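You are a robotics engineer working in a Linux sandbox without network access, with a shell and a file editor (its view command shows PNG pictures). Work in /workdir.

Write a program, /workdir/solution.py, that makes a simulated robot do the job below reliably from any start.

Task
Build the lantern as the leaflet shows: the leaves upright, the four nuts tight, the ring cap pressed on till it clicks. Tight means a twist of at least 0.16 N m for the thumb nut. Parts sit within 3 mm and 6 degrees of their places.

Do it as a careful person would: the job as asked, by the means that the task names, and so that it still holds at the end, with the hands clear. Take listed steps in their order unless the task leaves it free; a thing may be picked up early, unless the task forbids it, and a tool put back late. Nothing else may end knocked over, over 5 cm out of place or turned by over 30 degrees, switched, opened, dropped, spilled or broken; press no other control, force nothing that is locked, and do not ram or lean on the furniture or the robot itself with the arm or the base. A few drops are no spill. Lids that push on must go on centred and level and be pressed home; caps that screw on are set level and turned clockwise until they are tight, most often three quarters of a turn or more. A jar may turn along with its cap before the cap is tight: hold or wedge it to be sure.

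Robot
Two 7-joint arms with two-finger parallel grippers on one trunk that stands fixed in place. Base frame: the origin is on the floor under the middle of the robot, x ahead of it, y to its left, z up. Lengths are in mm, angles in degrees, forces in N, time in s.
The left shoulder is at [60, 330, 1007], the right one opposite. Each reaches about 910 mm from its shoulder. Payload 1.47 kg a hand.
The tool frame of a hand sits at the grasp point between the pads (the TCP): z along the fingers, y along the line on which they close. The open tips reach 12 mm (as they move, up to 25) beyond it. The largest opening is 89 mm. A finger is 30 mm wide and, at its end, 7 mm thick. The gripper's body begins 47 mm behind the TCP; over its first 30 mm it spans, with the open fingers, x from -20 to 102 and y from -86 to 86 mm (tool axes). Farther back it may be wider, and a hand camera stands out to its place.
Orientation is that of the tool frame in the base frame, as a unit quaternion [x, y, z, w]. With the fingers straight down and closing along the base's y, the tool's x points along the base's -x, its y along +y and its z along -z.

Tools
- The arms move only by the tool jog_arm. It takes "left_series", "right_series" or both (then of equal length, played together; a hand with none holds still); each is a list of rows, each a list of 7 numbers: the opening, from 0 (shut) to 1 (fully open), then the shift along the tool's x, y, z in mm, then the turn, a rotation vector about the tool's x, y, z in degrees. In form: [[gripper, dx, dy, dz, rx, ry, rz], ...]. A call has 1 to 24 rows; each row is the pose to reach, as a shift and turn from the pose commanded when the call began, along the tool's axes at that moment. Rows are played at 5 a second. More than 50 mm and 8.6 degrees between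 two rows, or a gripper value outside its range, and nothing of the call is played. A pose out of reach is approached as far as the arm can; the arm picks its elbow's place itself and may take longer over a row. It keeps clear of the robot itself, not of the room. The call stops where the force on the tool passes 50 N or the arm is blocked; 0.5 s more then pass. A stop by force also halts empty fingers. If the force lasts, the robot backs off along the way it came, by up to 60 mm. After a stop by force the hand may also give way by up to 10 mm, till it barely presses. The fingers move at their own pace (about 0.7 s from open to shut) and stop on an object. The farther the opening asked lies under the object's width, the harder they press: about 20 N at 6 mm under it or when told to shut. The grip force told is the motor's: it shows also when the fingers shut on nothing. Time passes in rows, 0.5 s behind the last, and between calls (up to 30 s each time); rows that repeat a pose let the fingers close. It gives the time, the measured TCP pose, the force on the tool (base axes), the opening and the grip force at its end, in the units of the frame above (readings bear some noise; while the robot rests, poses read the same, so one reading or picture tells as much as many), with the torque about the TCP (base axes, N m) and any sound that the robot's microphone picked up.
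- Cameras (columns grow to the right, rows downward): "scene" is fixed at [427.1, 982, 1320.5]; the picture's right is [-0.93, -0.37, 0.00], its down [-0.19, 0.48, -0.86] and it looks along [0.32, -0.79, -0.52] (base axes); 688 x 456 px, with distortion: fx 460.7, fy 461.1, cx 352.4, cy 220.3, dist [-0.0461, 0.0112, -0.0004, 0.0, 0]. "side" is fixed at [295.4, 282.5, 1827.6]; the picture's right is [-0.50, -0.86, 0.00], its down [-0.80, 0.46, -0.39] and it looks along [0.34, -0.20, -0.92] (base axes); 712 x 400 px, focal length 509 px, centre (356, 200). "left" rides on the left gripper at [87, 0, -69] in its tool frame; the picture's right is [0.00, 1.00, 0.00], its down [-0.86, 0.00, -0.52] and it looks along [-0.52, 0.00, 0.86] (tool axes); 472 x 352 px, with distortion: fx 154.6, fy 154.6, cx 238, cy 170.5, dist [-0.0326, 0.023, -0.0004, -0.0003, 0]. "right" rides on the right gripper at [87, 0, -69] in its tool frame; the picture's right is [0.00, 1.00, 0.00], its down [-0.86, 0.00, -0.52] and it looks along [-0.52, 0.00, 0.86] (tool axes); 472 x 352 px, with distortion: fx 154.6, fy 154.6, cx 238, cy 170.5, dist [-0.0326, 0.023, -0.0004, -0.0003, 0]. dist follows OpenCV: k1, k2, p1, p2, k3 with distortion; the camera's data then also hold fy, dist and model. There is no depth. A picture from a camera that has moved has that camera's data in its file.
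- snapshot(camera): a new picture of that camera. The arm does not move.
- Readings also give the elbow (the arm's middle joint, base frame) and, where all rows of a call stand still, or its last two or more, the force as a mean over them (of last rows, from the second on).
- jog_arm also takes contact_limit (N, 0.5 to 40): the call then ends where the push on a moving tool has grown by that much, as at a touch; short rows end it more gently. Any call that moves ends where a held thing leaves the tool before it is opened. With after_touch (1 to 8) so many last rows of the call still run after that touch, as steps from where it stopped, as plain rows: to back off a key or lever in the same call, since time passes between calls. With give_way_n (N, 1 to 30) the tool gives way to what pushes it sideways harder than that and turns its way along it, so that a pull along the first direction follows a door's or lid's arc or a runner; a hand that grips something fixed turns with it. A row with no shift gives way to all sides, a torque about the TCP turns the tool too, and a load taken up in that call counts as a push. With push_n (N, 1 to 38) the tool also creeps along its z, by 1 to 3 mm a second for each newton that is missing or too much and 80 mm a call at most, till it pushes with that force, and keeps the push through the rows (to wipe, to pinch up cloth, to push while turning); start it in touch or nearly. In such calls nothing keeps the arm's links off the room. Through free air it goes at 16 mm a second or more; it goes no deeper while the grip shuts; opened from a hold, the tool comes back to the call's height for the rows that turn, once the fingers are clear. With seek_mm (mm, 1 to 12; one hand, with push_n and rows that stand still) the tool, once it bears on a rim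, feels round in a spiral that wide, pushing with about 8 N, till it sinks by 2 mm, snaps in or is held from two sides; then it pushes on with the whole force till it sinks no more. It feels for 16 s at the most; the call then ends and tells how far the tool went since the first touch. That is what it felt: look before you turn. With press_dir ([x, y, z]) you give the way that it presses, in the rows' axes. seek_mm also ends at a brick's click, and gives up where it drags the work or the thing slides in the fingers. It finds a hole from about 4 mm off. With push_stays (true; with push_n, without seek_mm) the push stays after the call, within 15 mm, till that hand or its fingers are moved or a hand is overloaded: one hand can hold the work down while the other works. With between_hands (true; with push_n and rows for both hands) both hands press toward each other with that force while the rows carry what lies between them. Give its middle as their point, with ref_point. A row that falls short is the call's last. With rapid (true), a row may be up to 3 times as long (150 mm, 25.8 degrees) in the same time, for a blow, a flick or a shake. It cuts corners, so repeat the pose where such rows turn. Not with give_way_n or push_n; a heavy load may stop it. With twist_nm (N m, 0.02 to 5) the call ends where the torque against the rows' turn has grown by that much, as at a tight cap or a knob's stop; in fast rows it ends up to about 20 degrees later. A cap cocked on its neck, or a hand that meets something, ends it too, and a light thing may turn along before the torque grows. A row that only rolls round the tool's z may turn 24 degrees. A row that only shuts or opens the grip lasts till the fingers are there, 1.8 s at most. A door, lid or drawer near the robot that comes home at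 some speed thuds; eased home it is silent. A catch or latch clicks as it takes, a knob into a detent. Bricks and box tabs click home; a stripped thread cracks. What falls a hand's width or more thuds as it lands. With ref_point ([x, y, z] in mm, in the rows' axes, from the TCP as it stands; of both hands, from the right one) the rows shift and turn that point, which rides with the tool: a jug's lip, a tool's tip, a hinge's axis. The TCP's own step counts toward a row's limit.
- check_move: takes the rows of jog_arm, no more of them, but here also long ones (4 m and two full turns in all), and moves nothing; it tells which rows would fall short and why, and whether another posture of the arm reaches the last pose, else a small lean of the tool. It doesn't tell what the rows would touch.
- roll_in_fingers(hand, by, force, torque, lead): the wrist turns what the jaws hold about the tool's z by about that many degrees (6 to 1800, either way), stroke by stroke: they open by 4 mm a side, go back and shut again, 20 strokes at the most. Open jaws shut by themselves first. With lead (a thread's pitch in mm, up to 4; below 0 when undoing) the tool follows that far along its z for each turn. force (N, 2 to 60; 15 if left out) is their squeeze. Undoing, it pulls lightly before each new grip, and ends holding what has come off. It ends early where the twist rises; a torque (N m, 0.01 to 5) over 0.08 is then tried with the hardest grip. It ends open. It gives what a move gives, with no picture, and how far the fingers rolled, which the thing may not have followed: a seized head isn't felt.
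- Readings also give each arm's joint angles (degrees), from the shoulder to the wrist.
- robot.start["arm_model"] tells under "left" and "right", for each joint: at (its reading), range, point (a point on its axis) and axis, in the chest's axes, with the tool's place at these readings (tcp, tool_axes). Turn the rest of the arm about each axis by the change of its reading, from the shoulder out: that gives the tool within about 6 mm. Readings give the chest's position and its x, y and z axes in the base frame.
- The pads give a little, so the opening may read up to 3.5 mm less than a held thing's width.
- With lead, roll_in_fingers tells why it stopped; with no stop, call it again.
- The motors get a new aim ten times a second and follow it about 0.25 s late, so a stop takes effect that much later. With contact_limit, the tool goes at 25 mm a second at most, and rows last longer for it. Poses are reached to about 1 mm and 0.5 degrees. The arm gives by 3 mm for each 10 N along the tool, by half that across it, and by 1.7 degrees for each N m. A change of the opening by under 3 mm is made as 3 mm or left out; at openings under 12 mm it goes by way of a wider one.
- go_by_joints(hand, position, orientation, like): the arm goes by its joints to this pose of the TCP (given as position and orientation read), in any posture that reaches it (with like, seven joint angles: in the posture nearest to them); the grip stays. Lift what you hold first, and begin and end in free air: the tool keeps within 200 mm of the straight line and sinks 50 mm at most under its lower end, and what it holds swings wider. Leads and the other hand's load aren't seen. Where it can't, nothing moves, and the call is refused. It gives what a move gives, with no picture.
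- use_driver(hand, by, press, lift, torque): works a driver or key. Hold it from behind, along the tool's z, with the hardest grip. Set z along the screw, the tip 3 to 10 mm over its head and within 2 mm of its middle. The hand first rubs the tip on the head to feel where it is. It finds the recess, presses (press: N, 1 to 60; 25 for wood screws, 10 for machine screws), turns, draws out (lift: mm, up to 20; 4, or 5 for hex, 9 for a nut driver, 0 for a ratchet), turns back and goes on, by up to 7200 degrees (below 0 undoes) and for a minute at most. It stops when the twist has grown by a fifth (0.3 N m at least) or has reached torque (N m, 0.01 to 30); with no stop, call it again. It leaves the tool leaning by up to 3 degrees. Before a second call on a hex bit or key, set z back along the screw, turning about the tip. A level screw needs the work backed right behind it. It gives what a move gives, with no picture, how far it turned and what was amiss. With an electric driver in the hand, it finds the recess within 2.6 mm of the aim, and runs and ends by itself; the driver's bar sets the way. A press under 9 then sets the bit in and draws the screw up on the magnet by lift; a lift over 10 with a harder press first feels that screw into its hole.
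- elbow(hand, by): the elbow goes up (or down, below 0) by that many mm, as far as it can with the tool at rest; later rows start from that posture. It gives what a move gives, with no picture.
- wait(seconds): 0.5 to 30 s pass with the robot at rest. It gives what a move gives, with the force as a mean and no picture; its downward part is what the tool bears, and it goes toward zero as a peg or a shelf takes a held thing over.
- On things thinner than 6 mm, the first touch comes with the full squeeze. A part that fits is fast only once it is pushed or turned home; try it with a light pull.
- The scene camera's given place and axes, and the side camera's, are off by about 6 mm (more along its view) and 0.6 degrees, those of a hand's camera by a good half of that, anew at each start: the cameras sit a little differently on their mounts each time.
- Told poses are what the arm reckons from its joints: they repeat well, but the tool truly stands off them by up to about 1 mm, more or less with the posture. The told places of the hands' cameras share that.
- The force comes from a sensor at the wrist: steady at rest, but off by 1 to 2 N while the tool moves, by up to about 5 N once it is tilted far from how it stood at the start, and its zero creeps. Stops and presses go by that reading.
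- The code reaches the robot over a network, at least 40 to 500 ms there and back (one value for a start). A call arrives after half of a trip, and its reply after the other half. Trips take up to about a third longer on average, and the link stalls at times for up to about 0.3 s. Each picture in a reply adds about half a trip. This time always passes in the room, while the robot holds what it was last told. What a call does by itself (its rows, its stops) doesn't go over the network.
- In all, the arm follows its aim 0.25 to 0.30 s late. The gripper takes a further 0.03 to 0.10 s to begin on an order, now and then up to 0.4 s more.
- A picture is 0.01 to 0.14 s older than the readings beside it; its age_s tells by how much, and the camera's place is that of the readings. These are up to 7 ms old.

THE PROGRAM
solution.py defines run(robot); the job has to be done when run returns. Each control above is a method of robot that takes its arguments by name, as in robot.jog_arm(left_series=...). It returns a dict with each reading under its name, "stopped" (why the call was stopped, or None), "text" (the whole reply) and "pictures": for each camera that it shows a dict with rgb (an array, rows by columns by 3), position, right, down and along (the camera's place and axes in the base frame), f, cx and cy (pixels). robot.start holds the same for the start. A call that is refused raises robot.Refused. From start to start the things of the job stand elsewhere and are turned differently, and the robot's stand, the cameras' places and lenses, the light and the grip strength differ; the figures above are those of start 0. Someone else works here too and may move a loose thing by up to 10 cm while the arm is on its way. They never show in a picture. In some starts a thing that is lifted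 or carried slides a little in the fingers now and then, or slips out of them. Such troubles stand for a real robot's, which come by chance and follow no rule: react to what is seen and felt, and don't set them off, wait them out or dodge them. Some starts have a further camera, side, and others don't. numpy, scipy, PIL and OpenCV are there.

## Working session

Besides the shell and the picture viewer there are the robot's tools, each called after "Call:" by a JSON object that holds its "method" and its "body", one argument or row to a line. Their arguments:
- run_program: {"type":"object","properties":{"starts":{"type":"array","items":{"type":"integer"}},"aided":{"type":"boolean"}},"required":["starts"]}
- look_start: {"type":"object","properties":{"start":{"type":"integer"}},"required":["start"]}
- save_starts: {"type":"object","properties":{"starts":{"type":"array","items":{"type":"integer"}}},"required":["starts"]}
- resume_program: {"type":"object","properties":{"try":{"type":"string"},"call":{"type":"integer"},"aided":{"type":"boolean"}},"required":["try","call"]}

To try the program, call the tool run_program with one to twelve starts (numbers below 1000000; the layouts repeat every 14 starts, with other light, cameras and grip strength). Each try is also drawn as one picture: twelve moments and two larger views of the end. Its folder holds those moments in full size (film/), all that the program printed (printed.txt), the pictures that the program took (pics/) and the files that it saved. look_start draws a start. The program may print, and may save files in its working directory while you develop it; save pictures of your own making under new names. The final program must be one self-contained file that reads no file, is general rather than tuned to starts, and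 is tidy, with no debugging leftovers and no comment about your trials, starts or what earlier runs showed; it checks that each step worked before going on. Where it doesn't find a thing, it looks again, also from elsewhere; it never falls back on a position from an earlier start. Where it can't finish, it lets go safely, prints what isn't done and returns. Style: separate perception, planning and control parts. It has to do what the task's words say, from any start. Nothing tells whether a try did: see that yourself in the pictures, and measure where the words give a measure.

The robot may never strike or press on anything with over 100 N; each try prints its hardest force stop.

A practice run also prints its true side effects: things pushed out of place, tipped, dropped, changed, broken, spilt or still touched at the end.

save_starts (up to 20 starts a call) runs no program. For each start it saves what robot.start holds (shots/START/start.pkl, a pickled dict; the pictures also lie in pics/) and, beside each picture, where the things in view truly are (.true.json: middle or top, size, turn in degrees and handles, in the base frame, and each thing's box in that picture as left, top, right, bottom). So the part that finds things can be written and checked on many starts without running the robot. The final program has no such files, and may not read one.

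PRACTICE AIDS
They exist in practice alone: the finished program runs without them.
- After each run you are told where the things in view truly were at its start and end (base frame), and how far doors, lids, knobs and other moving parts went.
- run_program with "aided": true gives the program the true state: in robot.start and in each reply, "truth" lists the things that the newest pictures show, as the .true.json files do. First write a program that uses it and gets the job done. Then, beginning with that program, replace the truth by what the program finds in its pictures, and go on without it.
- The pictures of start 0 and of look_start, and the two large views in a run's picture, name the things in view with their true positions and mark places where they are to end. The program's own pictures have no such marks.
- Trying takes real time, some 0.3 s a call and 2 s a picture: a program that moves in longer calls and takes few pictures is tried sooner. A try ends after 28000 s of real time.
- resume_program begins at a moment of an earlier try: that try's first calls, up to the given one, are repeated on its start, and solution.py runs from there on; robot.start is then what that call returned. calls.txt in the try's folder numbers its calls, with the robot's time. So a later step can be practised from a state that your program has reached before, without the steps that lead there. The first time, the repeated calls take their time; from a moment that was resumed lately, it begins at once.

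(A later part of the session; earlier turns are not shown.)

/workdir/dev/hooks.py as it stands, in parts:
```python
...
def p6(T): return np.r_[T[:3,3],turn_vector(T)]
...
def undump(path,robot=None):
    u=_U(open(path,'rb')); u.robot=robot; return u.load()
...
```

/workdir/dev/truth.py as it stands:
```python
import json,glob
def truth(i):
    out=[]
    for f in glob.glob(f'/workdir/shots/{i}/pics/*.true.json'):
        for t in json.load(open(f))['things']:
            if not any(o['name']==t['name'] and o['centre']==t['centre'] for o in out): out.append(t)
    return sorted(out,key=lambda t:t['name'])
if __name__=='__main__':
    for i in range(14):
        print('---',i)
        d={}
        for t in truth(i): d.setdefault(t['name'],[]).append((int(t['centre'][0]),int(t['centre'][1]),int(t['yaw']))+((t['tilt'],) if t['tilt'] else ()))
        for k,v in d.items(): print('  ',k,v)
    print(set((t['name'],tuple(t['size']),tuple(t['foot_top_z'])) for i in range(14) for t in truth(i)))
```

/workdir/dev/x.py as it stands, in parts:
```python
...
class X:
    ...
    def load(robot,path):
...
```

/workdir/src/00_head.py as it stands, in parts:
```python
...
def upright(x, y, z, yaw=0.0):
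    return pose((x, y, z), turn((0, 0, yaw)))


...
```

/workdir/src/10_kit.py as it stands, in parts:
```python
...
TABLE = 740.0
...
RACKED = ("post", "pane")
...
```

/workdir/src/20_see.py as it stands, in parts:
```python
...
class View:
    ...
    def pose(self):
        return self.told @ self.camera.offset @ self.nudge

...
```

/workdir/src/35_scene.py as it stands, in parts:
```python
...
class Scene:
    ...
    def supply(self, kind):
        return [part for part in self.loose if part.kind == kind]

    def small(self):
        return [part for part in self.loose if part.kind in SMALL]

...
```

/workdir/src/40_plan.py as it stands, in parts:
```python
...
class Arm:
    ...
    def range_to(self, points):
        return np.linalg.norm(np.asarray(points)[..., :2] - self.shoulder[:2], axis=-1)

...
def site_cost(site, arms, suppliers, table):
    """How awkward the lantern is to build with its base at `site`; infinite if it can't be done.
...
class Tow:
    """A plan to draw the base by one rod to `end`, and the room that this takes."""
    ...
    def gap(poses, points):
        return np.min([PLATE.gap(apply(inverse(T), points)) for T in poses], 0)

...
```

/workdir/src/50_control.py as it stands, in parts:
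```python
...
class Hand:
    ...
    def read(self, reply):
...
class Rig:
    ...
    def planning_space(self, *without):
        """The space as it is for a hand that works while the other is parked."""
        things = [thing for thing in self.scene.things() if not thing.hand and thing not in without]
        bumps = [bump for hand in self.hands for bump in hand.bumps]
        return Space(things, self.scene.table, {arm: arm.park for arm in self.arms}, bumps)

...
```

View /workdir/view/a.png

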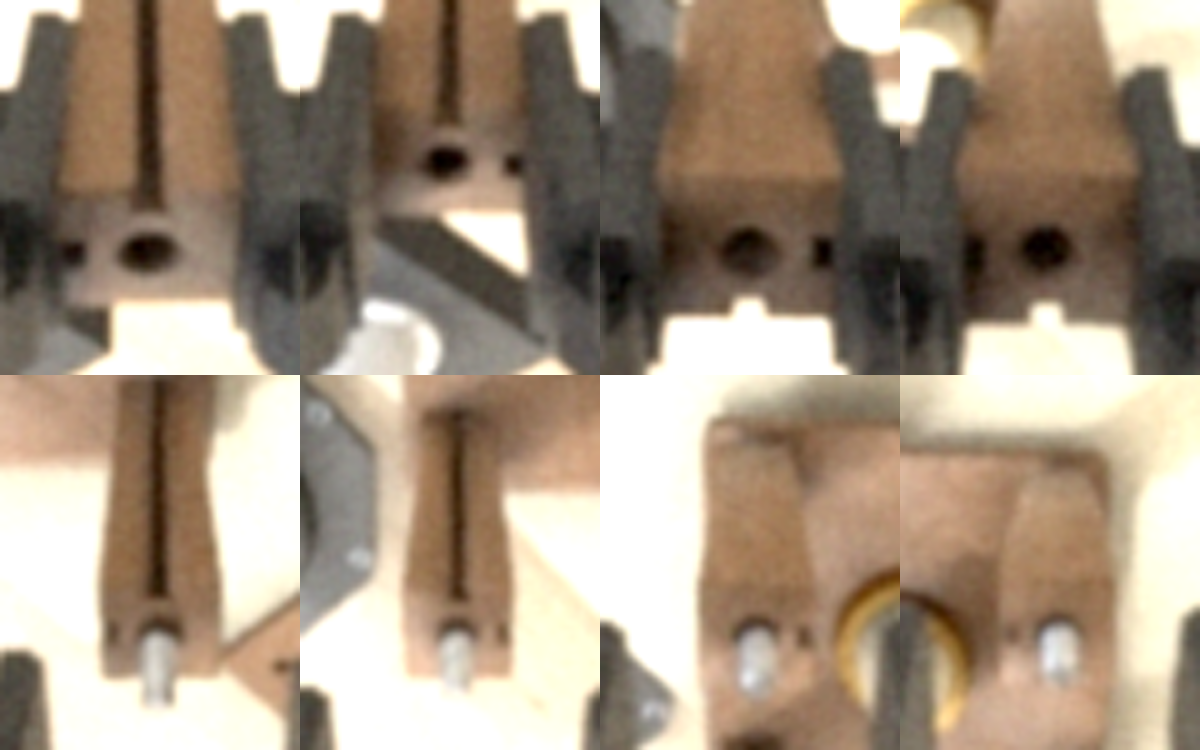

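Call:
{"method": "run_program", "body": {
  "starts": [114,115,116,117,118,119,120,121,122,123,124,125]
}}

```text
start 114: the program ran to its end; ended at 3308 s after 1077 calls; force stops 0; side effects: none; picture: runs/029_start114/film.png
truly, at the start (base frame, mm): lantern base middle [795.0, -19.0, 822.0], turned 47.0 degrees; candle dish middle [634.0, 96.0, 750.0], turned -124.0 degrees; lantern candle middle [579.0, 283.0, 778.0], turned -100.0 degrees; corner post middle [577.0, -408.0, 808.0], turned 115.0 degrees; leaf pane middle [689.0, 365.0, 805.0], turned 12.0 degrees; corner post middle [605.0, -468.0, 808.0], turned 115.0 degrees; leaf pane middle [699.0, 318.0, 805.0], turned 12.0 degrees; corner post middle [643.0, -377.0, 808.0], turned 115.0 degrees; leaf pane middle [710.0, 271.0, 805.0], turned 12.0 degrees; corner post middle [672.0, -436.0, 808.0], turned 115.0 degrees; leaf pane middle [720.0, 224.0, 805.0], turned 12.0 degrees; lantern roof middle [590.0, -207.0, 774.0], turned -91.0 degrees; ring cap middle [569.0, 373.0, 767.0], turned 173.0 degrees; thumb nut middle [517.0, -33.0, 748.0], turned 109.0 degrees; thumb nut middle [655.0, 22.0, 748.0], turned 151.0 degrees; thumb nut middle [532.0, 75.0, 748.0], turned 102.0 degrees
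truly, at the end (base frame, mm): lantern base middle [586.0, 67.0, 822.0], turned 30.0 degrees; candle dish middle [585.0, 67.0, 767.0], turned -168.0 degrees; lantern candle middle [585.0, 67.0, 799.0], turned -25.0 degrees; corner post middle [564.0, -13.0, 819.0], turned 30.0 degrees; leaf pane middle [556.0, 118.0, 821.0], turned 30.0 degrees; corner post middle [664.0, 45.0, 819.0], turned 119.0 degrees; leaf pane middle [636.0, 95.0, 821.0], turned -60.0 degrees; corner post middle [506.0, 88.0, 819.0], turned -59.0 degrees; leaf pane middle [536.0, 38.0, 821.0], turned -60.0 degrees; corner post middle [607.0, 146.0, 819.0], turned -152.0 degrees; leaf pane middle [613.0, 16.0, 821.0], turned 30.0 degrees; lantern roof middle [586.0, 67.0, 916.0], turned -60.0 degrees; ring cap middle [586.0, 67.0, 969.0], turned -152.0 degrees; thumb nut middle [564.0, -12.0, 899.0], turned 66.0 degrees; thumb nut middle [506.0, 88.0, 899.0], turned -50.0 degrees; thumb nut middle [607.0, 146.0, 899.0], turned 29.0 degrees
The lantern is built.

start 115: the program ran to its end; ended at 3235 s after 1089 calls; force stops 0; side effects: none; picture: runs/029_start115/film.png
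truly, at the start (base frame, mm): lantern base middle [752.0, 56.0, 822.0], turned 45.0 degrees; candle dish middle [567.0, 81.0, 750.0], turned -83.0 degrees; lantern candle middle [599.0, 147.0, 778.0], turned 1.0 degrees; corner post middle [614.0, -376.0, 808.0], turned 86.0 degrees; leaf pane middle [683.0, 369.0, 805.0], turned -1.0 degrees; corner post middle [609.0, -442.0, 808.0], turned 86.0 degrees; leaf pane middle [682.0, 321.0, 805.0], turned -1.0 degrees; corner post middle [688.0, -381.0, 808.0], turned 86.0 degrees; leaf pane middle [682.0, 273.0, 805.0], turned -1.0 degrees; corner post middle [683.0, -447.0, 808.0], turned 86.0 degrees; leaf pane middle [681.0, 225.0, 805.0], turned -1.0 degrees; lantern roof middle [620.0, -233.0, 774.0], turned -83.0 degrees; ring cap middle [557.0, 340.0, 767.0], turned 76.0 degrees; thumb nut middle [577.0, -45.0, 748.0], turned 65.0 degrees; thumb nut middle [536.0, -112.0, 748.0], turned -54.0 degrees; thumb nut middle [645.0, -90.0, 748.0], turned -104.0 degrees
truly, at the end (base frame, mm): lantern base middle [572.0, 48.0, 822.0], turned 49.0 degrees; candle dish middle [571.0, 49.0, 767.0], turned 11.0 degrees; lantern candle middle [571.0, 48.0, 799.0], turned -40.0 degrees; corner post middle [577.0, -34.0, 819.0], turned 49.0 degrees; leaf pane middle [533.0, 4.0, 821.0], turned -41.0 degrees; corner post middle [566.0, 130.0, 819.0], turned -131.0 degrees; leaf pane middle [609.0, 92.0, 821.0], turned -41.0 degrees; corner post middle [489.0, 43.0, 819.0], turned -41.0 degrees; leaf pane middle [528.0, 87.0, 821.0], turned 49.0 degrees; corner post middle [653.0, 53.0, 819.0], turned 138.0 degrees; leaf pane middle [615.0, 10.0, 821.0], turned 49.0 degrees; lantern roof middle [571.0, 48.0, 916.0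], turned -41.0 degrees; ring cap middle [571.0, 48.0, 969.0], turned 49.0 degrees; thumb nut middle [490.0, 43.0, 899.0], turned 51.0 degrees; thumb nut middle [566.0, 130.0, 899.0], turned -101.0 degrees; thumb nut middle [577.0, -34.0, 899.0], turned -68.0 degrees
The lantern is built.

start 116: the program ran to its end; ended at 2368 s after 790 calls; force stops 0; side effects: none; picture: runs/029_start116/film.png
truly, at the start (base frame, mm): lantern base middle [787.0, 31.0, 822.0], turned -33.0 degrees; candle dish middle [511.0, 160.0, 750.0], turned 10.0 degrees; lantern candle middle [708.0, 453.0, 778.0], turned 122.0 degrees; corner post middle [617.0, -406.0, 808.0], turned 99.0 degrees; leaf pane middle [671.0, 346.0, 805.0], turned -11.0 degrees; corner post middle [627.0, -471.0, 808.0], turned 99.0 degrees; leaf pane middle [662.0, 299.0, 805.0], turned -11.0 degrees; corner post middle [691.0, -394.0, 808.0], turned 99.0 degrees; leaf pane middle [653.0, 252.0, 805.0], turned -11.0 degrees; corner post middle [700.0, -460.0, 808.0], turned 99.0 degrees; leaf pane middle [643.0, 205.0, 805.0], turned -11.0 degrees; lantern roof middle [596.0, -224.0, 774.0], turned -89.0 degrees; ring cap middle [564.0, 520.0, 767.0], turned 99.0 degrees; thumb nut middle [610.0, 27.0, 748.0], turned 142.0 degrees; thumb nut middle [537.0, 41.0, 748.0], turned -133.0 degrees; thumb nut middle [759.0, -133.0, 748.0], turned 56.0 degrees
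truly, at the end (base frame, mm): lantern base middle [574.0, 35.0, 822.0], turned -43.0 degrees; candle dish middle [574.0, 35.0, 767.0], turned -18.0 degrees; lantern candle middle [575.0, 35.0, 799.0], turned 65.0 degrees; corner post middle [577.0, -47.0, 819.0], turned 48.0 degrees; leaf pane middle [613.0, 78.0, 821.0], turned -43.0 degrees; corner post middle [570.0, 117.0, 819.0], turned -133.0 degrees; leaf pane middle [617.0, -4.0, 821.0], turned 47.0 degrees; corner post middle [492.0, 32.0, 819.0], turned -43.0 degrees; leaf pane middle [531.0, 75.0, 821.0], turned 47.0 degrees; corner post middle [656.0, 38.0, 819.0], turned 136.0 degrees; leaf pane middle [535.0, -8.0, 821.0], turned -42.0 degrees; lantern roof middle [574.0, 35.0, 916.0], turned -43.0 degrees; ring cap middle [574.0, 35.0, 969.0], turned 47.0 degrees; thumb nut middle [492.0, 31.0, 899.0], turned -35.0 degrees; thumb nut middle [570.0, 117.0, 899.0], turned 124.0 degrees; thumb nut middle [656.0, 38.0, 899.0], turned 28.0 degrees
The lantern is built.

start 117: the program ran to its end; ended at 2569 s after 839 calls; force stops 0; side effects: none; picture: runs/029_start117/film.png
truly, at the start (base frame, mm): lantern base middle [708.0, 77.0, 822.0], turned 16.0 degrees; candle dish middle [881.0, 158.0, 750.0], turned -74.0 degrees; lantern candle middle [531.0, 595.0, 778.0], turned 158.0 degrees; corner post middle [682.0, -272.0, 808.0], turned 54.0 degrees; leaf pane middle [601.0, 439.0, 805.0], turned -6.0 degrees; corner post middle [643.0, -325.0, 808.0], turned 54.0 degrees; leaf pane middle [596.0, 391.0, 805.0], turned -6.0 degrees; corner post middle [741.0, -316.0, 808.0], turned 54.0 degrees; leaf pane middle [591.0, 343.0, 805.0], turned -6.0 degrees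; corner post middle [702.0, -369.0, 808.0], turned 54.0 degrees; leaf pane middle [586.0, 296.0, 805.0], turned -6.0 degrees; lantern roof middle [624.0, -132.0, 774.0], turned -95.0 degrees; ring cap middle [614.0, 543.0, 767.0], turned -163.0 degrees; thumb nut middle [721.0, 361.0, 748.0], turned -53.0 degrees; thumb nut middle [533.0, 112.0, 748.0], turned 93.0 degrees; thumb nut middle [527.0, 8.0, 748.0], turned -23.0 degrees
truly, at the end (base frame, mm): lantern base middle [599.0, 105.0, 822.0], turned 22.0 degrees; candle dish middle [599.0, 105.0, 767.0], turned -173.0 degrees; lantern candle middle [599.0, 105.0, 799.0], turned 60.0 degrees; corner post middle [523.0, 137.0, 819.0], turned -67.0 degrees; leaf pane middle [653.0, 128.0, 821.0], turned -68.0 degrees; corner post middle [631.0, 181.0, 819.0], turned -158.0 degrees; leaf pane middle [620.0, 51.0, 821.0], turned 22.0 degrees; corner post middle [674.0, 73.0, 819.0], turned 111.0 degrees; leaf pane middle [545.0, 83.0, 821.0], turned -68.0 degrees; corner post middle [566.0, 29.0, 819.0], turned 22.0 degrees; leaf pane middle [577.0, 159.0, 821.0], turned 22.0 degrees; lantern roof middle [598.0, 105.0, 916.0], turned -68.0 degrees; ring cap middle [598.0, 105.0, 969.0], turned 111.0 degrees; thumb nut middle [630.0, 181.0, 899.0], turned -73.0 degrees; thumb nut middle [523.0, 137.0, 899.0], turned 74.0 degrees; thumb nut middle [567.0, 30.0, 899.0], turned -38.0 degrees
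The lantern is built.

start 118: the program ran to its end; ended at 2871 s after 921 calls; force stops 0; side effects: none; picture: runs/029_start118/film.png
truly, at the start (base frame, mm): lantern base middle [726.0, 140.0, 822.0], turned -74.0 degrees; candle dish middle [638.0, 295.0, 750.0], turned 79.0 degrees; lantern candle middle [565.0, 483.0, 778.0], turned -20.0 degrees; corner post middle [607.0, -240.0, 808.0], turned 96.0 degrees; leaf pane middle [679.0, 523.0, 805.0], turned 31.0 degrees; corner post middle [614.0, -305.0, 808.0], turned 96.0 degrees; leaf pane middle [703.0, 482.0, 805.0], turned 31.0 degrees; corner post middle [680.0, -232.0, 808.0], turned 96.0 degrees; leaf pane middle [728.0, 441.0, 805.0], turned 31.0 degrees; corner post middle [687.0, -298.0, 808.0], turned 96.0 degrees; leaf pane middle [753.0, 399.0, 805.0], turned 31.0 degrees; lantern roof middle [676.0, -98.0, 774.0], turned 82.0 degrees; ring cap middle [565.0, 629.0, 767.0], turned -81.0 degrees; thumb nut middle [508.0, 528.0, 748.0], turned -2.0 degrees; thumb nut middle [537.0, 227.0, 748.0], turned -57.0 degrees; thumb nut middle [570.0, 157.0, 748.0], turned 118.0 degrees
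truly, at the end (base frame, mm): lantern base middle [596.0, 190.0, 822.0], turned -71.0 degrees; candle dish middle [596.0, 190.0, 767.0], turned 97.0 degrees; lantern candle middle [596.0, 189.0, 799.0], turned -75.0 degrees; corner post middle [631.0, 264.0, 819.0], turned -161.0 degrees; leaf pane middle [542.0, 170.0, 821.0], turned -70.0 degrees; corner post middle [561.0, 116.0, 819.0], turned 19.0 degrees; leaf pane middle [651.0, 209.0, 821.0], turned -70.0 degrees; corner post middle [522.0, 225.0, 819.0], turned 18.0 degrees; leaf pane middle [616.0, 135.0, 821.0], turned 19.0 degrees; corner post middle [671.0, 155.0, 819.0], turned 110.0 degrees; leaf pane middle [576.0, 244.0, 821.0], turned 19.0 degrees; lantern roof middle [596.0, 189.0, 916.0], turned 109.0 degrees; ring cap middle [596.0, 189.0, 969.0], turned -160.0 degrees; thumb nut middle [522.0, 225.0, 899.0], turned -70.0 degrees; thumb nut middle [632.0, 264.0, 899.0], turned -145.0 degrees; thumb nut middle [561.0, 116.0, 899.0], turned 176.0 degrees
The lantern is built.

start 119: the program ran to its end; ended at 2138 s after 726 calls; force stops 0; side effects: none; picture: runs/029_start119/film.png
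truly, at the start (base frame, mm): lantern base middle [596.0, -64.0, 822.0], turned 166.0 degrees; candle dish middle [735.0, 649.0, 750.0], turned 121.0 degrees; lantern candle middle [767.0, 238.0, 778.0], turned 160.0 degrees; corner post middle [655.0, -219.0, 808.0], turned 58.0 degrees; leaf pane middle [680.0, 511.0, 805.0], turned 0.0 degrees; corner post middle [620.0, -275.0, 808.0], turned 58.0 degrees; leaf pane middle [680.0, 463.0, 805.0], turned 0.0 degrees; corner post middle [718.0, -258.0, 808.0], turned 58.0 degrees; leaf pane middle [680.0, 415.0, 805.0], turned 0.0 degrees; corner post middle [683.0, -315.0, 808.0], turned 58.0 degrees; leaf pane middle [680.0, 367.0, 805.0], turned 0.0 degrees; lantern roof middle [843.0, -37.0, 774.0], turned -55.0 degrees; ring cap middle [537.0, 398.0, 767.0], turned 50.0 degrees; thumb nut middle [592.0, 90.0, 748.0], turned 27.0 degrees; thumb nut middle [705.0, 240.0, 748.0], turned 62.0 degrees; thumb nut middle [549.0, 320.0, 748.0], turned 6.0 degrees
truly, at the end (base frame, mm): lantern base middle [548.0, -56.0, 822.0], turned 179.0 degrees; candle dish middle [548.0, -56.0, 767.0], turned 91.0 degrees; lantern candle middle [548.0, -56.0, 799.0], turned 153.0 degrees; corner post middle [490.0, -113.0, 819.0], turned -2.0 degrees; leaf pane middle [549.0, 2.0, 821.0], turned -1.0 degrees; corner post middle [490.0, 3.0, 819.0], turned -91.0 degrees; leaf pane middle [490.0, -55.0, 821.0], turned -90.0 degrees; corner post middle [606.0, -115.0, 819.0], turned 89.0 degrees; leaf pane middle [547.0, -114.0, 821.0], turned -1.0 degrees; corner post middle [607.0, 1.0, 819.0], turned 180.0 degrees; leaf pane middle [607.0, -57.0, 821.0], turned -91.0 degrees; lantern roof middle [548.0, -56.0, 916.0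], turned -91.0 degrees; ring cap middle [548.0, -56.0, 969.0], turned 0.0 degrees; thumb nut middle [605.0, -114.0, 899.0], turned -75.0 degrees; thumb nut middle [607.0, 2.0, 899.0], turned 34.0 degrees; thumb nut middle [491.0, 3.0, 899.0], turned -36.0 degrees
The lantern is built.

start 120: the program ran to its end; ended at 330 s after 166 calls; force stops 0; side effects: none; picture: runs/029_start120/film.png
truly, at the start (base frame, mm): lantern base middle [877.0, 54.0, 822.0], turned -40.0 degrees; candle dish middle [592.0, 205.0, 750.0], turned -100.0 degrees; lantern candle middle [613.0, 282.0, 778.0], turned 0.0 degrees; corner post middle [596.0, -376.0, 808.0], turned 80.0 degrees; leaf pane middle [735.0, 362.0, 805.0], turned 7.0 degrees; corner post middle [585.0, -441.0, 808.0], turned 80.0 degrees; leaf pane middle [741.0, 314.0, 805.0], turned 7.0 degrees; corner post middle [669.0, -389.0, 808.0], turned 80.0 degrees; leaf pane middle [747.0, 267.0, 805.0], turned 7.0 degrees; corner post middle [657.0, -454.0, 808.0], turned 80.0 degrees; leaf pane middle [753.0, 219.0, 805.0], turned 7.0 degrees; lantern roof middle [675.0, -211.0, 774.0], turned -179.0 degrees; ring cap middle [623.0, 441.0, 767.0], turned 90.0 degrees; thumb nut middle [685.0, -38.0, 748.0], turned 13.0 degrees; thumb nut middle [624.0, 126.0, 748.0], turned -47.0 degrees; thumb nut middle [715.0, 25.0, 748.0], turned 49.0 degrees
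truly, at the end (base frame, mm): lantern base middle [877.0, 54.0, 822.0], turned -40.0 degrees; candle dish middle [592.0, 205.0, 750.0], turned -100.0 degrees; lantern candle middle [613.0, 282.0, 778.0], turned 0.0 degrees; corner post middle [596.0, -376.0, 808.0], turned 80.0 degrees; leaf pane middle [735.0, 362.0, 805.0], turned 7.0 degrees; corner post middle [585.0, -441.0, 808.0], turned 80.0 degrees; leaf pane middle [741.0, 314.0, 805.0], turned 7.0 degrees; corner post middle [669.0, -389.0, 808.0], turned 80.0 degrees; leaf pane middle [747.0, 267.0, 805.0], turned 7.0 degrees; corner post middle [657.0, -454.0, 808.0], turned 80.0 degrees; leaf pane middle [753.0, 219.0, 805.0], turned 7.0 degrees; lantern roof middle [675.0, -211.0, 774.0], turned -179.0 degrees; ring cap middle [623.0, 441.0, 767.0], turned 90.0 degrees; thumb nut middle [685.0, -38.0, 748.0], turned 13.0 degrees; thumb nut middle [624.0, 126.0, 748.0], turned -47.0 degrees; thumb nut middle [715.0, 25.0, 748.0], turned 49.0 degrees
Stopped: the base can't be brought within reach. Not mounted: 1 x dish, 1 x candle, 4 x post, 4 x pane, 1 x roof, 4 x nut, 1 x cap.

start 121: the program ran to its end; ended at 2228 s after 747 calls; force stops 0; side effects: none; picture: runs/029_start121/film.png
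truly, at the start (base frame, mm): lantern base middle [680.0, 128.0, 822.0], turned 170.0 degrees; candle dish middle [570.0, 307.0, 750.0], turned -91.0 degrees; lantern candle middle [672.0, 622.0, 778.0], turned 160.0 degrees; corner post middle [699.0, -246.0, 808.0], turned 114.0 degrees; leaf pane middle [672.0, 544.0, 805.0], turned 0.0 degrees; corner post middle [726.0, -306.0, 808.0], turned 114.0 degrees; leaf pane middle [671.0, 496.0, 805.0], turned 0.0 degrees; corner post middle [766.0, -216.0, 808.0], turned 114.0 degrees; leaf pane middle [671.0, 448.0, 805.0], turned 0.0 degrees; corner post middle [793.0, -276.0, 808.0], turned 114.0 degrees; leaf pane middle [671.0, 400.0, 805.0], turned 0.0 degrees; lantern roof middle [740.0, -66.0, 774.0], turned -85.0 degrees; ring cap middle [559.0, 444.0, 767.0], turned 16.0 degrees; thumb nut middle [655.0, 326.0, 748.0], turned -30.0 degrees; thumb nut middle [548.0, 188.0, 748.0], turned 27.0 degrees; thumb nut middle [761.0, 249.0, 748.0], turned -79.0 degrees
truly, at the end (base frame, mm): lantern base middle [591.0, 150.0, 822.0], turned -169.0 degrees; candle dish middle [591.0, 150.0, 767.0], turned -82.0 degrees; lantern candle middle [590.0, 150.0, 799.0], turned 126.0 degrees; corner post middle [546.0, 81.0, 819.0], turned 12.0 degrees; leaf pane middle [649.0, 161.0, 821.0], turned -79.0 degrees; corner post middle [659.0, 104.0, 819.0], turned 101.0 degrees; leaf pane middle [535.0, 138.0, 821.0], turned -79.0 degrees; corner post middle [637.0, 218.0, 819.0], turned -168.0 degrees; leaf pane middle [602.0, 93.0, 821.0], turned 11.0 degrees; corner post middle [524.0, 196.0, 819.0], turned -79.0 degrees; leaf pane middle [580.0, 207.0, 821.0], turned 11.0 degrees; lantern roof middle [591.0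, 149.0, 916.0], turned -79.0 degrees; ring cap middle [591.0, 149.0, 969.0], turned 9.0 degrees; thumb nut middle [546.0, 82.0, 899.0], turned -137.0 degrees; thumb nut middle [523.0, 195.0, 899.0], turned 38.0 degrees; thumb nut middle [660.0, 104.0, 899.0], turned -135.0 degrees
The lantern is built.

start 122: the program ran to its end; ended at 2662 s after 811 calls; force stops 0; side effects: none; picture: runs/029_start122/film.png
truly, at the start (base frame, mm): lantern base middle [718.0, 135.0, 822.0], turned -179.0 degrees; candle dish middle [540.0, 126.0, 750.0], turned -157.0 degrees; lantern candle middle [689.0, 530.0, 778.0], turned 168.0 degrees; corner post middle [718.0, -298.0, 808.0], turned 79.0 degrees; leaf pane middle [680.0, 411.0, 805.0], turned 0.0 degrees; corner post middle [706.0, -362.0, 808.0], turned 79.0 degrees; leaf pane middle [680.0, 363.0, 805.0], turned 0.0 degrees; corner post middle [791.0, -311.0, 808.0], turned 79.0 degrees; leaf pane middle [680.0, 315.0, 805.0], turned 0.0 degrees; corner post middle [779.0, -376.0, 808.0], turned 79.0 degrees; leaf pane middle [680.0, 267.0, 805.0], turned 0.0 degrees; lantern roof middle [641.0, -100.0, 774.0], turned -91.0 degrees; ring cap middle [578.0, 498.0, 767.0], turned 14.0 degrees; thumb nut middle [524.0, 1.0, 748.0], turned -164.0 degrees; thumb nut middle [578.0, 34.0, 748.0], turned 1.0 degrees; thumb nut middle [771.0, -146.0, 748.0], turned 107.0 degrees
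truly, at the end (base frame, mm): lantern base middle [597.0, 121.0, 822.0], turned 158.0 degrees; candle dish middle [597.0, 122.0, 767.0], turned -150.0 degrees; lantern candle middle [596.0, 122.0, 799.0], turned 131.0 degrees; corner post middle [521.0, 89.0, 819.0], turned -22.0 degrees; leaf pane middle [619.0, 175.0, 821.0], turned -22.0 degrees; corner post middle [565.0, 197.0, 819.0], turned -112.0 degrees; leaf pane middle [575.0, 67.0, 821.0], turned -22.0 degrees; corner post middle [628.0, 45.0, 819.0], turned 68.0 degrees; leaf pane middle [650.0, 99.0, 821.0], turned 68.0 degrees; corner post middle [672.0, 153.0, 819.0], turned 157.0 degrees; leaf pane middle [543.0, 144.0, 821.0], turned 68.0 degrees; lantern roof middle [596.0, 121.0, 916.0], turned -112.0 degrees; ring cap middle [596.0, 121.0, 969.0], turned -20.0 degrees; thumb nut middle [672.0, 153.0, 899.0], turned -141.0 degrees; thumb nut middle [565.0, 197.0, 899.0], turned -139.0 degrees; thumb nut middle [629.0, 45.0, 899.0], turned 56.0 degrees
The lantern is built.

start 123: the program ran to its end; ended at 2733 s after 984 calls; force stops 0; side effects: none; picture: runs/029_start123/film.png
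truly, at the start (base frame, mm): lantern base middle [799.0, 147.0, 822.0], turned 0.0 degrees; candle dish middle [543.0, 138.0, 750.0], turned 79.0 degrees; lantern candle middle [599.0, 386.0, 778.0], turned -65.0 degrees; corner post middle [530.0, -159.0, 808.0], turned 98.0 degrees; leaf pane middle [752.0, 471.0, 805.0], turned -11.0 degrees; corner post middle [540.0, -225.0, 808.0], turned 98.0 degrees; leaf pane middle [743.0, 423.0, 805.0], turned -11.0 degrees; corner post middle [604.0, -149.0, 808.0], turned 98.0 degrees; leaf pane middle [734.0, 376.0, 805.0], turned -11.0 degrees; corner post middle [613.0, -214.0, 808.0], turned 98.0 degrees; leaf pane middle [726.0, 329.0, 805.0], turned -11.0 degrees; lantern roof middle [897.0, -91.0, 774.0], turned 170.0 degrees; ring cap middle [629.0, 603.0, 767.0], turned 88.0 degrees; thumb nut middle [679.0, 243.0, 748.0], turned 92.0 degrees; thumb nut middle [546.0, 65.0, 748.0], turned 166.0 degrees; thumb nut middle [592.0, 220.0, 748.0], turned -64.0 degrees
truly, at the end (base frame, mm): lantern base middle [592.0, 35.0, 822.0], turned -19.0 degrees; candle dish middle [593.0, 36.0, 767.0], turned 75.0 degrees; lantern candle middle [594.0, 35.0, 799.0], turned -144.0 degrees; corner post middle [666.0, 71.0, 819.0], turned 162.0 degrees; leaf pane middle [648.0, 16.0, 821.0], turned -109.0 degrees; corner post middle [556.0, 109.0, 819.0], turned -109.0 degrees; leaf pane middle [574.0, -20.0, 821.0], turned -19.0 degrees; corner post middle [629.0, -38.0, 819.0], turned 70.0 degrees; leaf pane middle [612.0, 90.0, 821.0], turned -19.0 degrees; corner post middle [519.0, -1.0, 819.0], turned -20.0 degrees; leaf pane middle [538.0, 53.0, 821.0], turned -109.0 degrees; lantern roof middle [593.0,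 35.0, 916.0], turned 161.0 degrees; ring cap middle [593.0, 35.0, 969.0], turned 71.0 degrees; thumb nut middle [556.0, 109.0, 899.0], turned 63.0 degrees; thumb nut middle [666.0, 71.0, 899.0], turned 136.0 degrees; thumb nut middle [519.0, -1.0, 899.0], turned -120.0 degrees
The lantern is built.

start 124: the program ran to its end; ended at 2468 s after 833 calls; force stops 0; side effects: none; picture: runs/029_start124/film.png
truly, at the start (base frame, mm): lantern base middle [692.0, 63.0, 822.0], turned -98.0 degrees; candle dish middle [851.0, 144.0, 750.0], turned -71.0 degrees; lantern candle middle [577.0, 233.0, 778.0], turned 31.0 degrees; corner post middle [647.0, -315.0, 808.0], turned 65.0 degrees; leaf pane middle [689.0, 352.0, 805.0], turned -1.0 degrees; corner post middle [619.0, -375.0, 808.0], turned 65.0 degrees; leaf pane middle [689.0, 304.0, 805.0], turned -1.0 degrees; corner post middle [714.0, -346.0, 808.0], turned 65.0 degrees; leaf pane middle [688.0, 256.0, 805.0], turned -1.0 degrees; corner post middle [686.0, -406.0, 808.0], turned 65.0 degrees; leaf pane middle [687.0, 208.0, 805.0], turned -1.0 degrees; lantern roof middle [630.0, -170.0, 774.0], turned -90.0 degrees; ring cap middle [768.0, 439.0, 767.0], turned -12.0 degrees; thumb nut middle [516.0, -110.0, 748.0], turned -59.0 degrees; thumb nut middle [829.0, -34.0, 748.0], turned -49.0 degrees; thumb nut middle [542.0, -3.0, 748.0], turned 116.0 degrees
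truly, at the end (base frame, mm): lantern base middle [571.0, 66.0, 822.0], turned -120.0 degrees; candle dish middle [571.0, 65.0, 767.0], turned -86.0 degrees; lantern candle middle [571.0, 64.0, 799.0], turned 166.0 degrees; corner post middle [492.0, 45.0, 819.0], turned -30.0 degrees; leaf pane middle [600.0, 115.0, 821.0], turned -30.0 degrees; corner post middle [550.0, 145.0, 819.0], turned -120.0 degrees; leaf pane middle [542.0, 15.0, 821.0], turned -30.0 degrees; corner post middle [592.0, -14.0, 819.0], turned 59.0 degrees; leaf pane middle [622.0, 36.0, 821.0], turned 60.0 degrees; corner post middle [650.0, 87.0, 819.0], turned 151.0 degrees; leaf pane middle [520.0, 94.0, 821.0], turned 60.0 degrees; lantern roof middle [572.0, 66.0, 916.0], turned -30.0 degrees; ring cap middle [572.0, 66.0, 969.0], turned -33.0 degrees; thumb nut middle [550.0, 145.0, 899.0], turned -53.0 degrees; thumb nut middle [592.0, -14.0, 899.0], turned -56.0 degrees; thumb nut middle [492.0, 44.0, 899.0], turned 121.0 degrees
The lantern is built.

start 125: the program ran to its end; ended at 2495 s after 869 calls; force stops 0; side effects: none; picture: runs/029_start125/film.png
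truly, at the start (base frame, mm): lantern base middle [830.0, 13.0, 822.0], turned 129.0 degrees; candle dish middle [594.0, 23.0, 750.0], turned -85.0 degrees; lantern candle middle [633.0, 332.0, 778.0], turned 174.0 degrees; corner post middle [586.0, -398.0, 808.0], turned 102.0 degrees; leaf pane middle [776.0, 370.0, 805.0], turned -13.0 degrees; corner post middle [600.0, -463.0, 808.0], turned 102.0 degrees; leaf pane middle [765.0, 323.0, 805.0], turned -13.0 degrees; corner post middle [659.0, -383.0, 808.0], turned 102.0 degrees; leaf pane middle [754.0, 276.0, 805.0], turned -13.0 degrees; corner post middle [672.0, -448.0, 808.0], turned 102.0 degrees; leaf pane middle [744.0, 230.0, 805.0], turned -13.0 degrees; lantern roof middle [697.0, -211.0, 774.0], turned -102.0 degrees; ring cap middle [672.0, 467.0, 767.0], turned 153.0 degrees; thumb nut middle [634.0, 178.0, 748.0], turned 145.0 degrees; thumb nut middle [685.0, 32.0, 748.0], turned 167.0 degrees; thumb nut middle [585.0, 103.0, 748.0], turned -75.0 degrees
truly, at the end (base frame, mm): lantern base middle [605.0, 106.0, 822.0], turned 116.0 degrees; candle dish middle [605.0, 107.0, 767.0], turned -118.0 degrees; lantern candle middle [605.0, 106.0, 799.0], turned -10.0 degrees; corner post middle [578.0, 28.0, 819.0], turned 26.0 degrees; leaf pane middle [552.0, 80.0, 822.0], turned -64.0 degrees; corner post middle [682.0, 80.0, 819.0], turned 118.0 degrees; leaf pane middle [657.0, 131.0, 821.0], turned -64.0 degrees; corner post middle [527.0, 132.0, 819.0], turned -64.0 degrees; leaf pane middle [579.0, 157.0, 821.0], turned 26.0 degrees; corner post middle [631.0, 184.0, 819.0], turned -154.0 degrees; leaf pane middle [631.0, 54.0, 821.0], turned 26.0 degrees; lantern roof middle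 [605.0, 106.0, 916.0], turned -64.0 degrees; ring cap middle [605.0, 106.0, 969.0], turned 113.0 degrees; thumb nut middle [682.0, 80.0, 899.0], turned -10.0 degrees; thumb nut middle [631.0, 184.0, 899.0], turned 85.0 degrees; thumb nut middle [527.0, 133.0, 899.0], turned -93.0 degrees
The lantern is built.
```

```bash
cd /workdir; grep -v "confirm\|  off\|sighting" runs/029_start120/log.txt | cut -c1-200 | head -20; grep "SITE\|STOCK" runs/028_start106/log.txt | head -8 | cut -c1-200;  python3 dev/sum.py 029 | grep -o "LOST [lr] t [0-9.]* \[[^]]*\]\|Trouble([^)]*)\|^# [0-9a-z_]*" | paste -sd' ' | sed 's/# /\n/g' | cut -c1-400; grep -n "class TableTop" -A52 src/30_find.py
```

```text
== c01 bring_base_in () t 8.5
STOCK base [877.91  52.98 740.    -0.    -0.    50.06] {} t 52.5
SITE inf best [] 0
TROUBLE Trouble("the base can't be brought within reach")
== c02 bring_base_in () t 74.5
STOCK base [877.98  53.05 740.    -0.     0.    50.05] {} t 118.3
SITE inf best [] 0
TROUBLE Trouble("the base can't be brought within reach")
== c03 bring_base_in () t 124.7
STOCK base [878.21  53.05 740.    -0.     0.    50.05] {} t 168.7
SITE inf best [] 0
TROUBLE Trouble("the base can't be brought within reach")
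== c04 bring_base_in () t 174.8
STOCK base [877.94  53.05 740.    -0.     0.    50.05] {} t 218.4
SITE inf best [] 0
TROUBLE Trouble("the base can't be brought within reach")
== c05 bring_base_in () t 224.7
STOCK base [877.79  53.01 740.    -0.     0.    50.04] {} t 270.1
SITE inf best [] 0
TROUBLE Trouble("the base can't be brought within reach")
STOCK base [877.13  53.1  740.     0.     0.    50.05] {} t 49.9
SITE inf best 176.27993921811978 1
STOCK base [877.06  53.1  740.     0.     0.    49.97] {} t 316.5
SITE inf best 156.25884417538066 1
STOCK base [602.66  61.78 740.     0.     0.    46.94] {} t 519.0
SITE inf best 96.52121657762726 10
STOCK base [611.65 102.6  740.     0.     0.    43.58] {} t 597.0

029_start114 LOST l t 1372.4 [526. 449.3 793.7] Trouble('the nut has left the fingers') LOST l t 2203.4 [522.8 195.1 893.5] Trouble('the nut has left the fingers') LOST l t 3114.6 [570.9 324.7 997.3] Trouble('the cap has left the fingers') 
029_start115 LOST l t 1063.7 [679.8 224.5 965.9] Trouble('the pane has left the fingers') LOST l t 2013.5 [ 534.9 -112.6 793.3] Trouble('the nut has left the fingers') LOST l t 2850.1 [557.3 340.6 894.1] Trouble('the cap has left the fingers') LOST l t 3021.1 [559.1 368.8 935. ] Trouble('the cap has left the fingers') 
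029_start116 
029_start117 
029_start118 Trouble("the dish isn't where it was") LOST r t 667.7 [ 681.1 -234. 987.2] Trouble('the post has left the fingers') 
029_start119 
029_start120 Trouble("the base can't be brought within reach") Trouble("the base can't be brought within reach") Trouble("the base can't be brought within reach") Trouble("the base can't be brought within reach") Trouble("the base can't be brought within reach") Trouble("the base can't be brought within reach") 
029_start121 
029_start122 
029_start123 
029_start124 
029_start125
351:class TableTop:
352-    """The table's edges, and how high the things stand that are no part of the job."""
353-
354-    def __init__(self, views, parts):
355-        overhead = Overhead(views, parts, cell=4.0)
356-        x, y = overhead.x, overhead.y
357-        self.origin, self.cell = np.array([x[0, 0], y[0, 0]]), overhead.cell
358-        spots = np.array([part.xy for part in parts])
359-        across, along = (overhead.layer("faint edge", 0, tuple(direction(heading))) for heading in (90, 0))
360-        self.front = self.edge(across, x, y, spots[:, 0].min() - 10, spots[:, 1])
361-        self.right = self.edge(along, y, x, spots[:, 1].min() - 10, [self.front[0] + 20, self.front[0] + 400])
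362-        self.left = self.edge(along, -y, x, -spots[:, 1].max() - 10, [self.front[0] + 20, self.front[0] + 400])
363-        paper = ndimage.binary_opening((overhead.layer("paper", 0) > 0.3) & (x > self.front[0] + 150)
364-                                       & (self.inside(np.stack([x, y], -1)) > 10), iterations=2)
365-        leaflet = np.zeros(x.shape, np.uint8)
366-        if paper.any():
367-            labels = ndimage.label(ndimage.binary_dilation(paper, iterations=4))[0]
368-            cells = np.argwhere(paper & (labels == np.bincount(labels[paper]).argmax()))
369-            cv2.fillConvexPoly(leaflet, cv2.convexHull(cells[:, ::-1].astype(np.int32)), 1)
370-            leaflet = np.maximum.accumulate(leaflet, axis=0)
371-        leaflet[x > 1000] = 1
372-        outside, within = (ndimage.distance_transform_edt(mask) for mask in (1 - leaflet, leaflet))
373-        self.leaflet = (outside - within) * self.cell
374-
375-    def edge(self, strength, depth, run, limit, extent):
376-        """The line depth = offset + slope * run, short of `limit`, along which the edges are strongest."""
377-        cells = (run > np.min(extent)) & (run < np.max(extent)) & (depth < limit)
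378-        best = (0.0, limit - 10, 0.0)
379-        for slope in np.linspace(-0.12, 0.12, 25):
380-            bins = np.round((limit + 150 - depth[cells] + slope * run[cells]) / self.cell).astype(int)
381-            votes = np.bincount(np.maximum(bins, 0), strength[cells], minlength=1)
382-            best = max(best, (votes.max(), limit + 150 - votes.argmax() * self.cell, slope))
383-        return best[1:]
384-
385-    def inside(self, points):
386-        """How far points lie within the table's edges."""
387-        x, y = points[..., 0], points[..., 1]
388-        return np.min([depth - offset - slope * run for (offset, slope), depth, run in
389-                       ((self.front, x, y), (self.right, y, x), (self.left, -y, x))], 0)
390-
391-    def leaflet_gap(self, points):
392-        """How far points keep from the leaflet, which leans back from its foot."""
393-        cells = ((points[:, :2] - self.origin) / self.cell).T
394-        from_foot = ndimage.map_coordinates(self.leaflet, cells, order=1, mode="nearest")
395-        return 0.9 * from_foot + 0.4 * (points[:, 2] - TABLE)
```

```bash
cd /workdir; sed -n 30,60p dev/load.py; cat dev/st_near.py | head -12; cat > dev/t_site.py <<'EOF'
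exec(open('/workdir/dev/load.py').read())
run,ck=sys.argv[1:3]
job=undump(f'/workdir/runs/{run}/c{int(ck):02d}.pkl'); sc=job.scene; arms=job.rig.arms
print('front',sc.table.front,'base',p6(sc.lantern.pose))
racked = {kind: [part.pose[:3, 3] for part in sc.supply(kind)] for kind in RACKED}
sup = {kind: min(arms, key=lambda arm: arm.range_to(racked[kind]).max()) for kind in RACKED}
fixed=job.rig.planning_space(sc.lantern,*sc.small()); low=fixed.points[fixed.points[:, 2] < TABLE + 30]
for y in range(240,-140,-20):
    row=[]
    for x in range(560,660,10):
        ok=[yaw for yaw in range(0,90,10) if site_cost(upright(x,y,TABLE,yaw),arms,sup,sc.table)<np.inf and Tow.gap([upright(x,y,TABLE,yaw)],low).min()>10]
        row.append(''.join(str(k) if 10*k in ok else '.' for k in range(9)))
    print('%4d'%y,' '.join(row))
EOF
python3 dev/t_site.py 029_start120 2; python3 dev/t_site.py 028_start106 2 | head -1
```

```text
g8=lambda m: cv2.cvtColor(np.clip(m*255,0,255).astype(np.uint8),cv2.COLOR_GRAY2BGR)
def load_views(path):
    d=undump(path); d['views']=[View(*v) for v in d['views']]; return d
exec(open('/workdir/dev/dry.py').read().split("if __name__")[0])
run,ck,kind=sys.argv[1:4]; rng=np.random.default_rng(int(sys.argv[5]) if len(sys.argv)>5 else 0)
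job=undump(f'/workdir/runs/{run}/c{ck}.pkl',FakeRobot(0)); sc=job.scene; arms=job.rig.arms
p=sc.supply(kind)[0]; QUIET[0]=True; first=p.pose
for n in range(int(sys.argv[4])):
    gap=None
    while n:
        side,gap,run_=rng.integers(4),rng.uniform(2,45),rng.uniform(-95,95)
        xy=apply(sc.lantern.pose@upright(0,0,0,90*side),(77+p.shape.radius+gap,run_,0)); p.pose=upright(xy[0],xy[1],TABLE,rng.uniform(0,360))
        if sc.table.inside(xy)>p.shape.radius+3 and sunk_in(p,[t for t in sc.things() if t is not p])<1: break
    t0=time.time(); out=[]
    for step in range(3):
front (np.float64(533.1495179845045), np.float64(0.0)) base [877.91  52.98 740.    -0.    -0.    50.06]
 240 ......... ......... 0........ .1....... ......... ......... ......... ......... ......... .........
 220 ......... ......... 0........ 01....... ......... ......... ......... ......... ......... .........
 200 ......... ......... 0........ 01....... .1....... ......... ......... ......... ......... .........
 180 ......... ......... 0........ 01....... .12...... ......... ......... ......... ......... .........
 160 ......... ......... 0........ 01....... .12...... ......... ......... ......... ......... .........
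 140 ......... ......... 0........ 01......8 012...... .1234.... ......... ......... ......... .........
 120 ......... ......... 0........ 01......8 012...... .123456.. ..23456.. ......... ......... .........
 100 ......... ......... 0........ 01......8 012....78 .123456.8 .1..456.8 ........8 ......... .........
  80 ......... ......... 0........ 01......8 012....78 012345..8 .....5..8 ......... ......... .........
  60 ......... ......... 0........ 01......8 012.....8 .....5..8 ......... ......... ......... .........
  40 ......... ......... 0........ 01......8 0.......8 0.......8 ........8 ......... ......... .........
  20 ......... ......... 0........ 01......8 01......8 0.......8 0........ ......... ......... .........
   0 ......... ......... 0........ 01......8 012.....8 01....... 0........ 0........ ......... .........
 -20 ......... ......... 0........ 01......8 012.....8 012...... 01....... ......... ......... .........
 -40 ......... ......... 0........ 01....... 012...... 01....... .1....... ......... ......... .........
 -60 ......... ......... ......... ......... ......... ......... ......... ......... ......... .........
 -80 ......... ......... ......... ......... ......... ......... ......... ......... ......... .........
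-100 ......... ......... ......... ......... ......... ......... ......... ......... ......... .........
-120 ......... ......... ......... ......... ......... ......... ......... ......... ......... .........
front (np.float64(531.0313300300546), np.float64(0.0)) base [877.13  53.1  740.     0.     0.    50.05]
```

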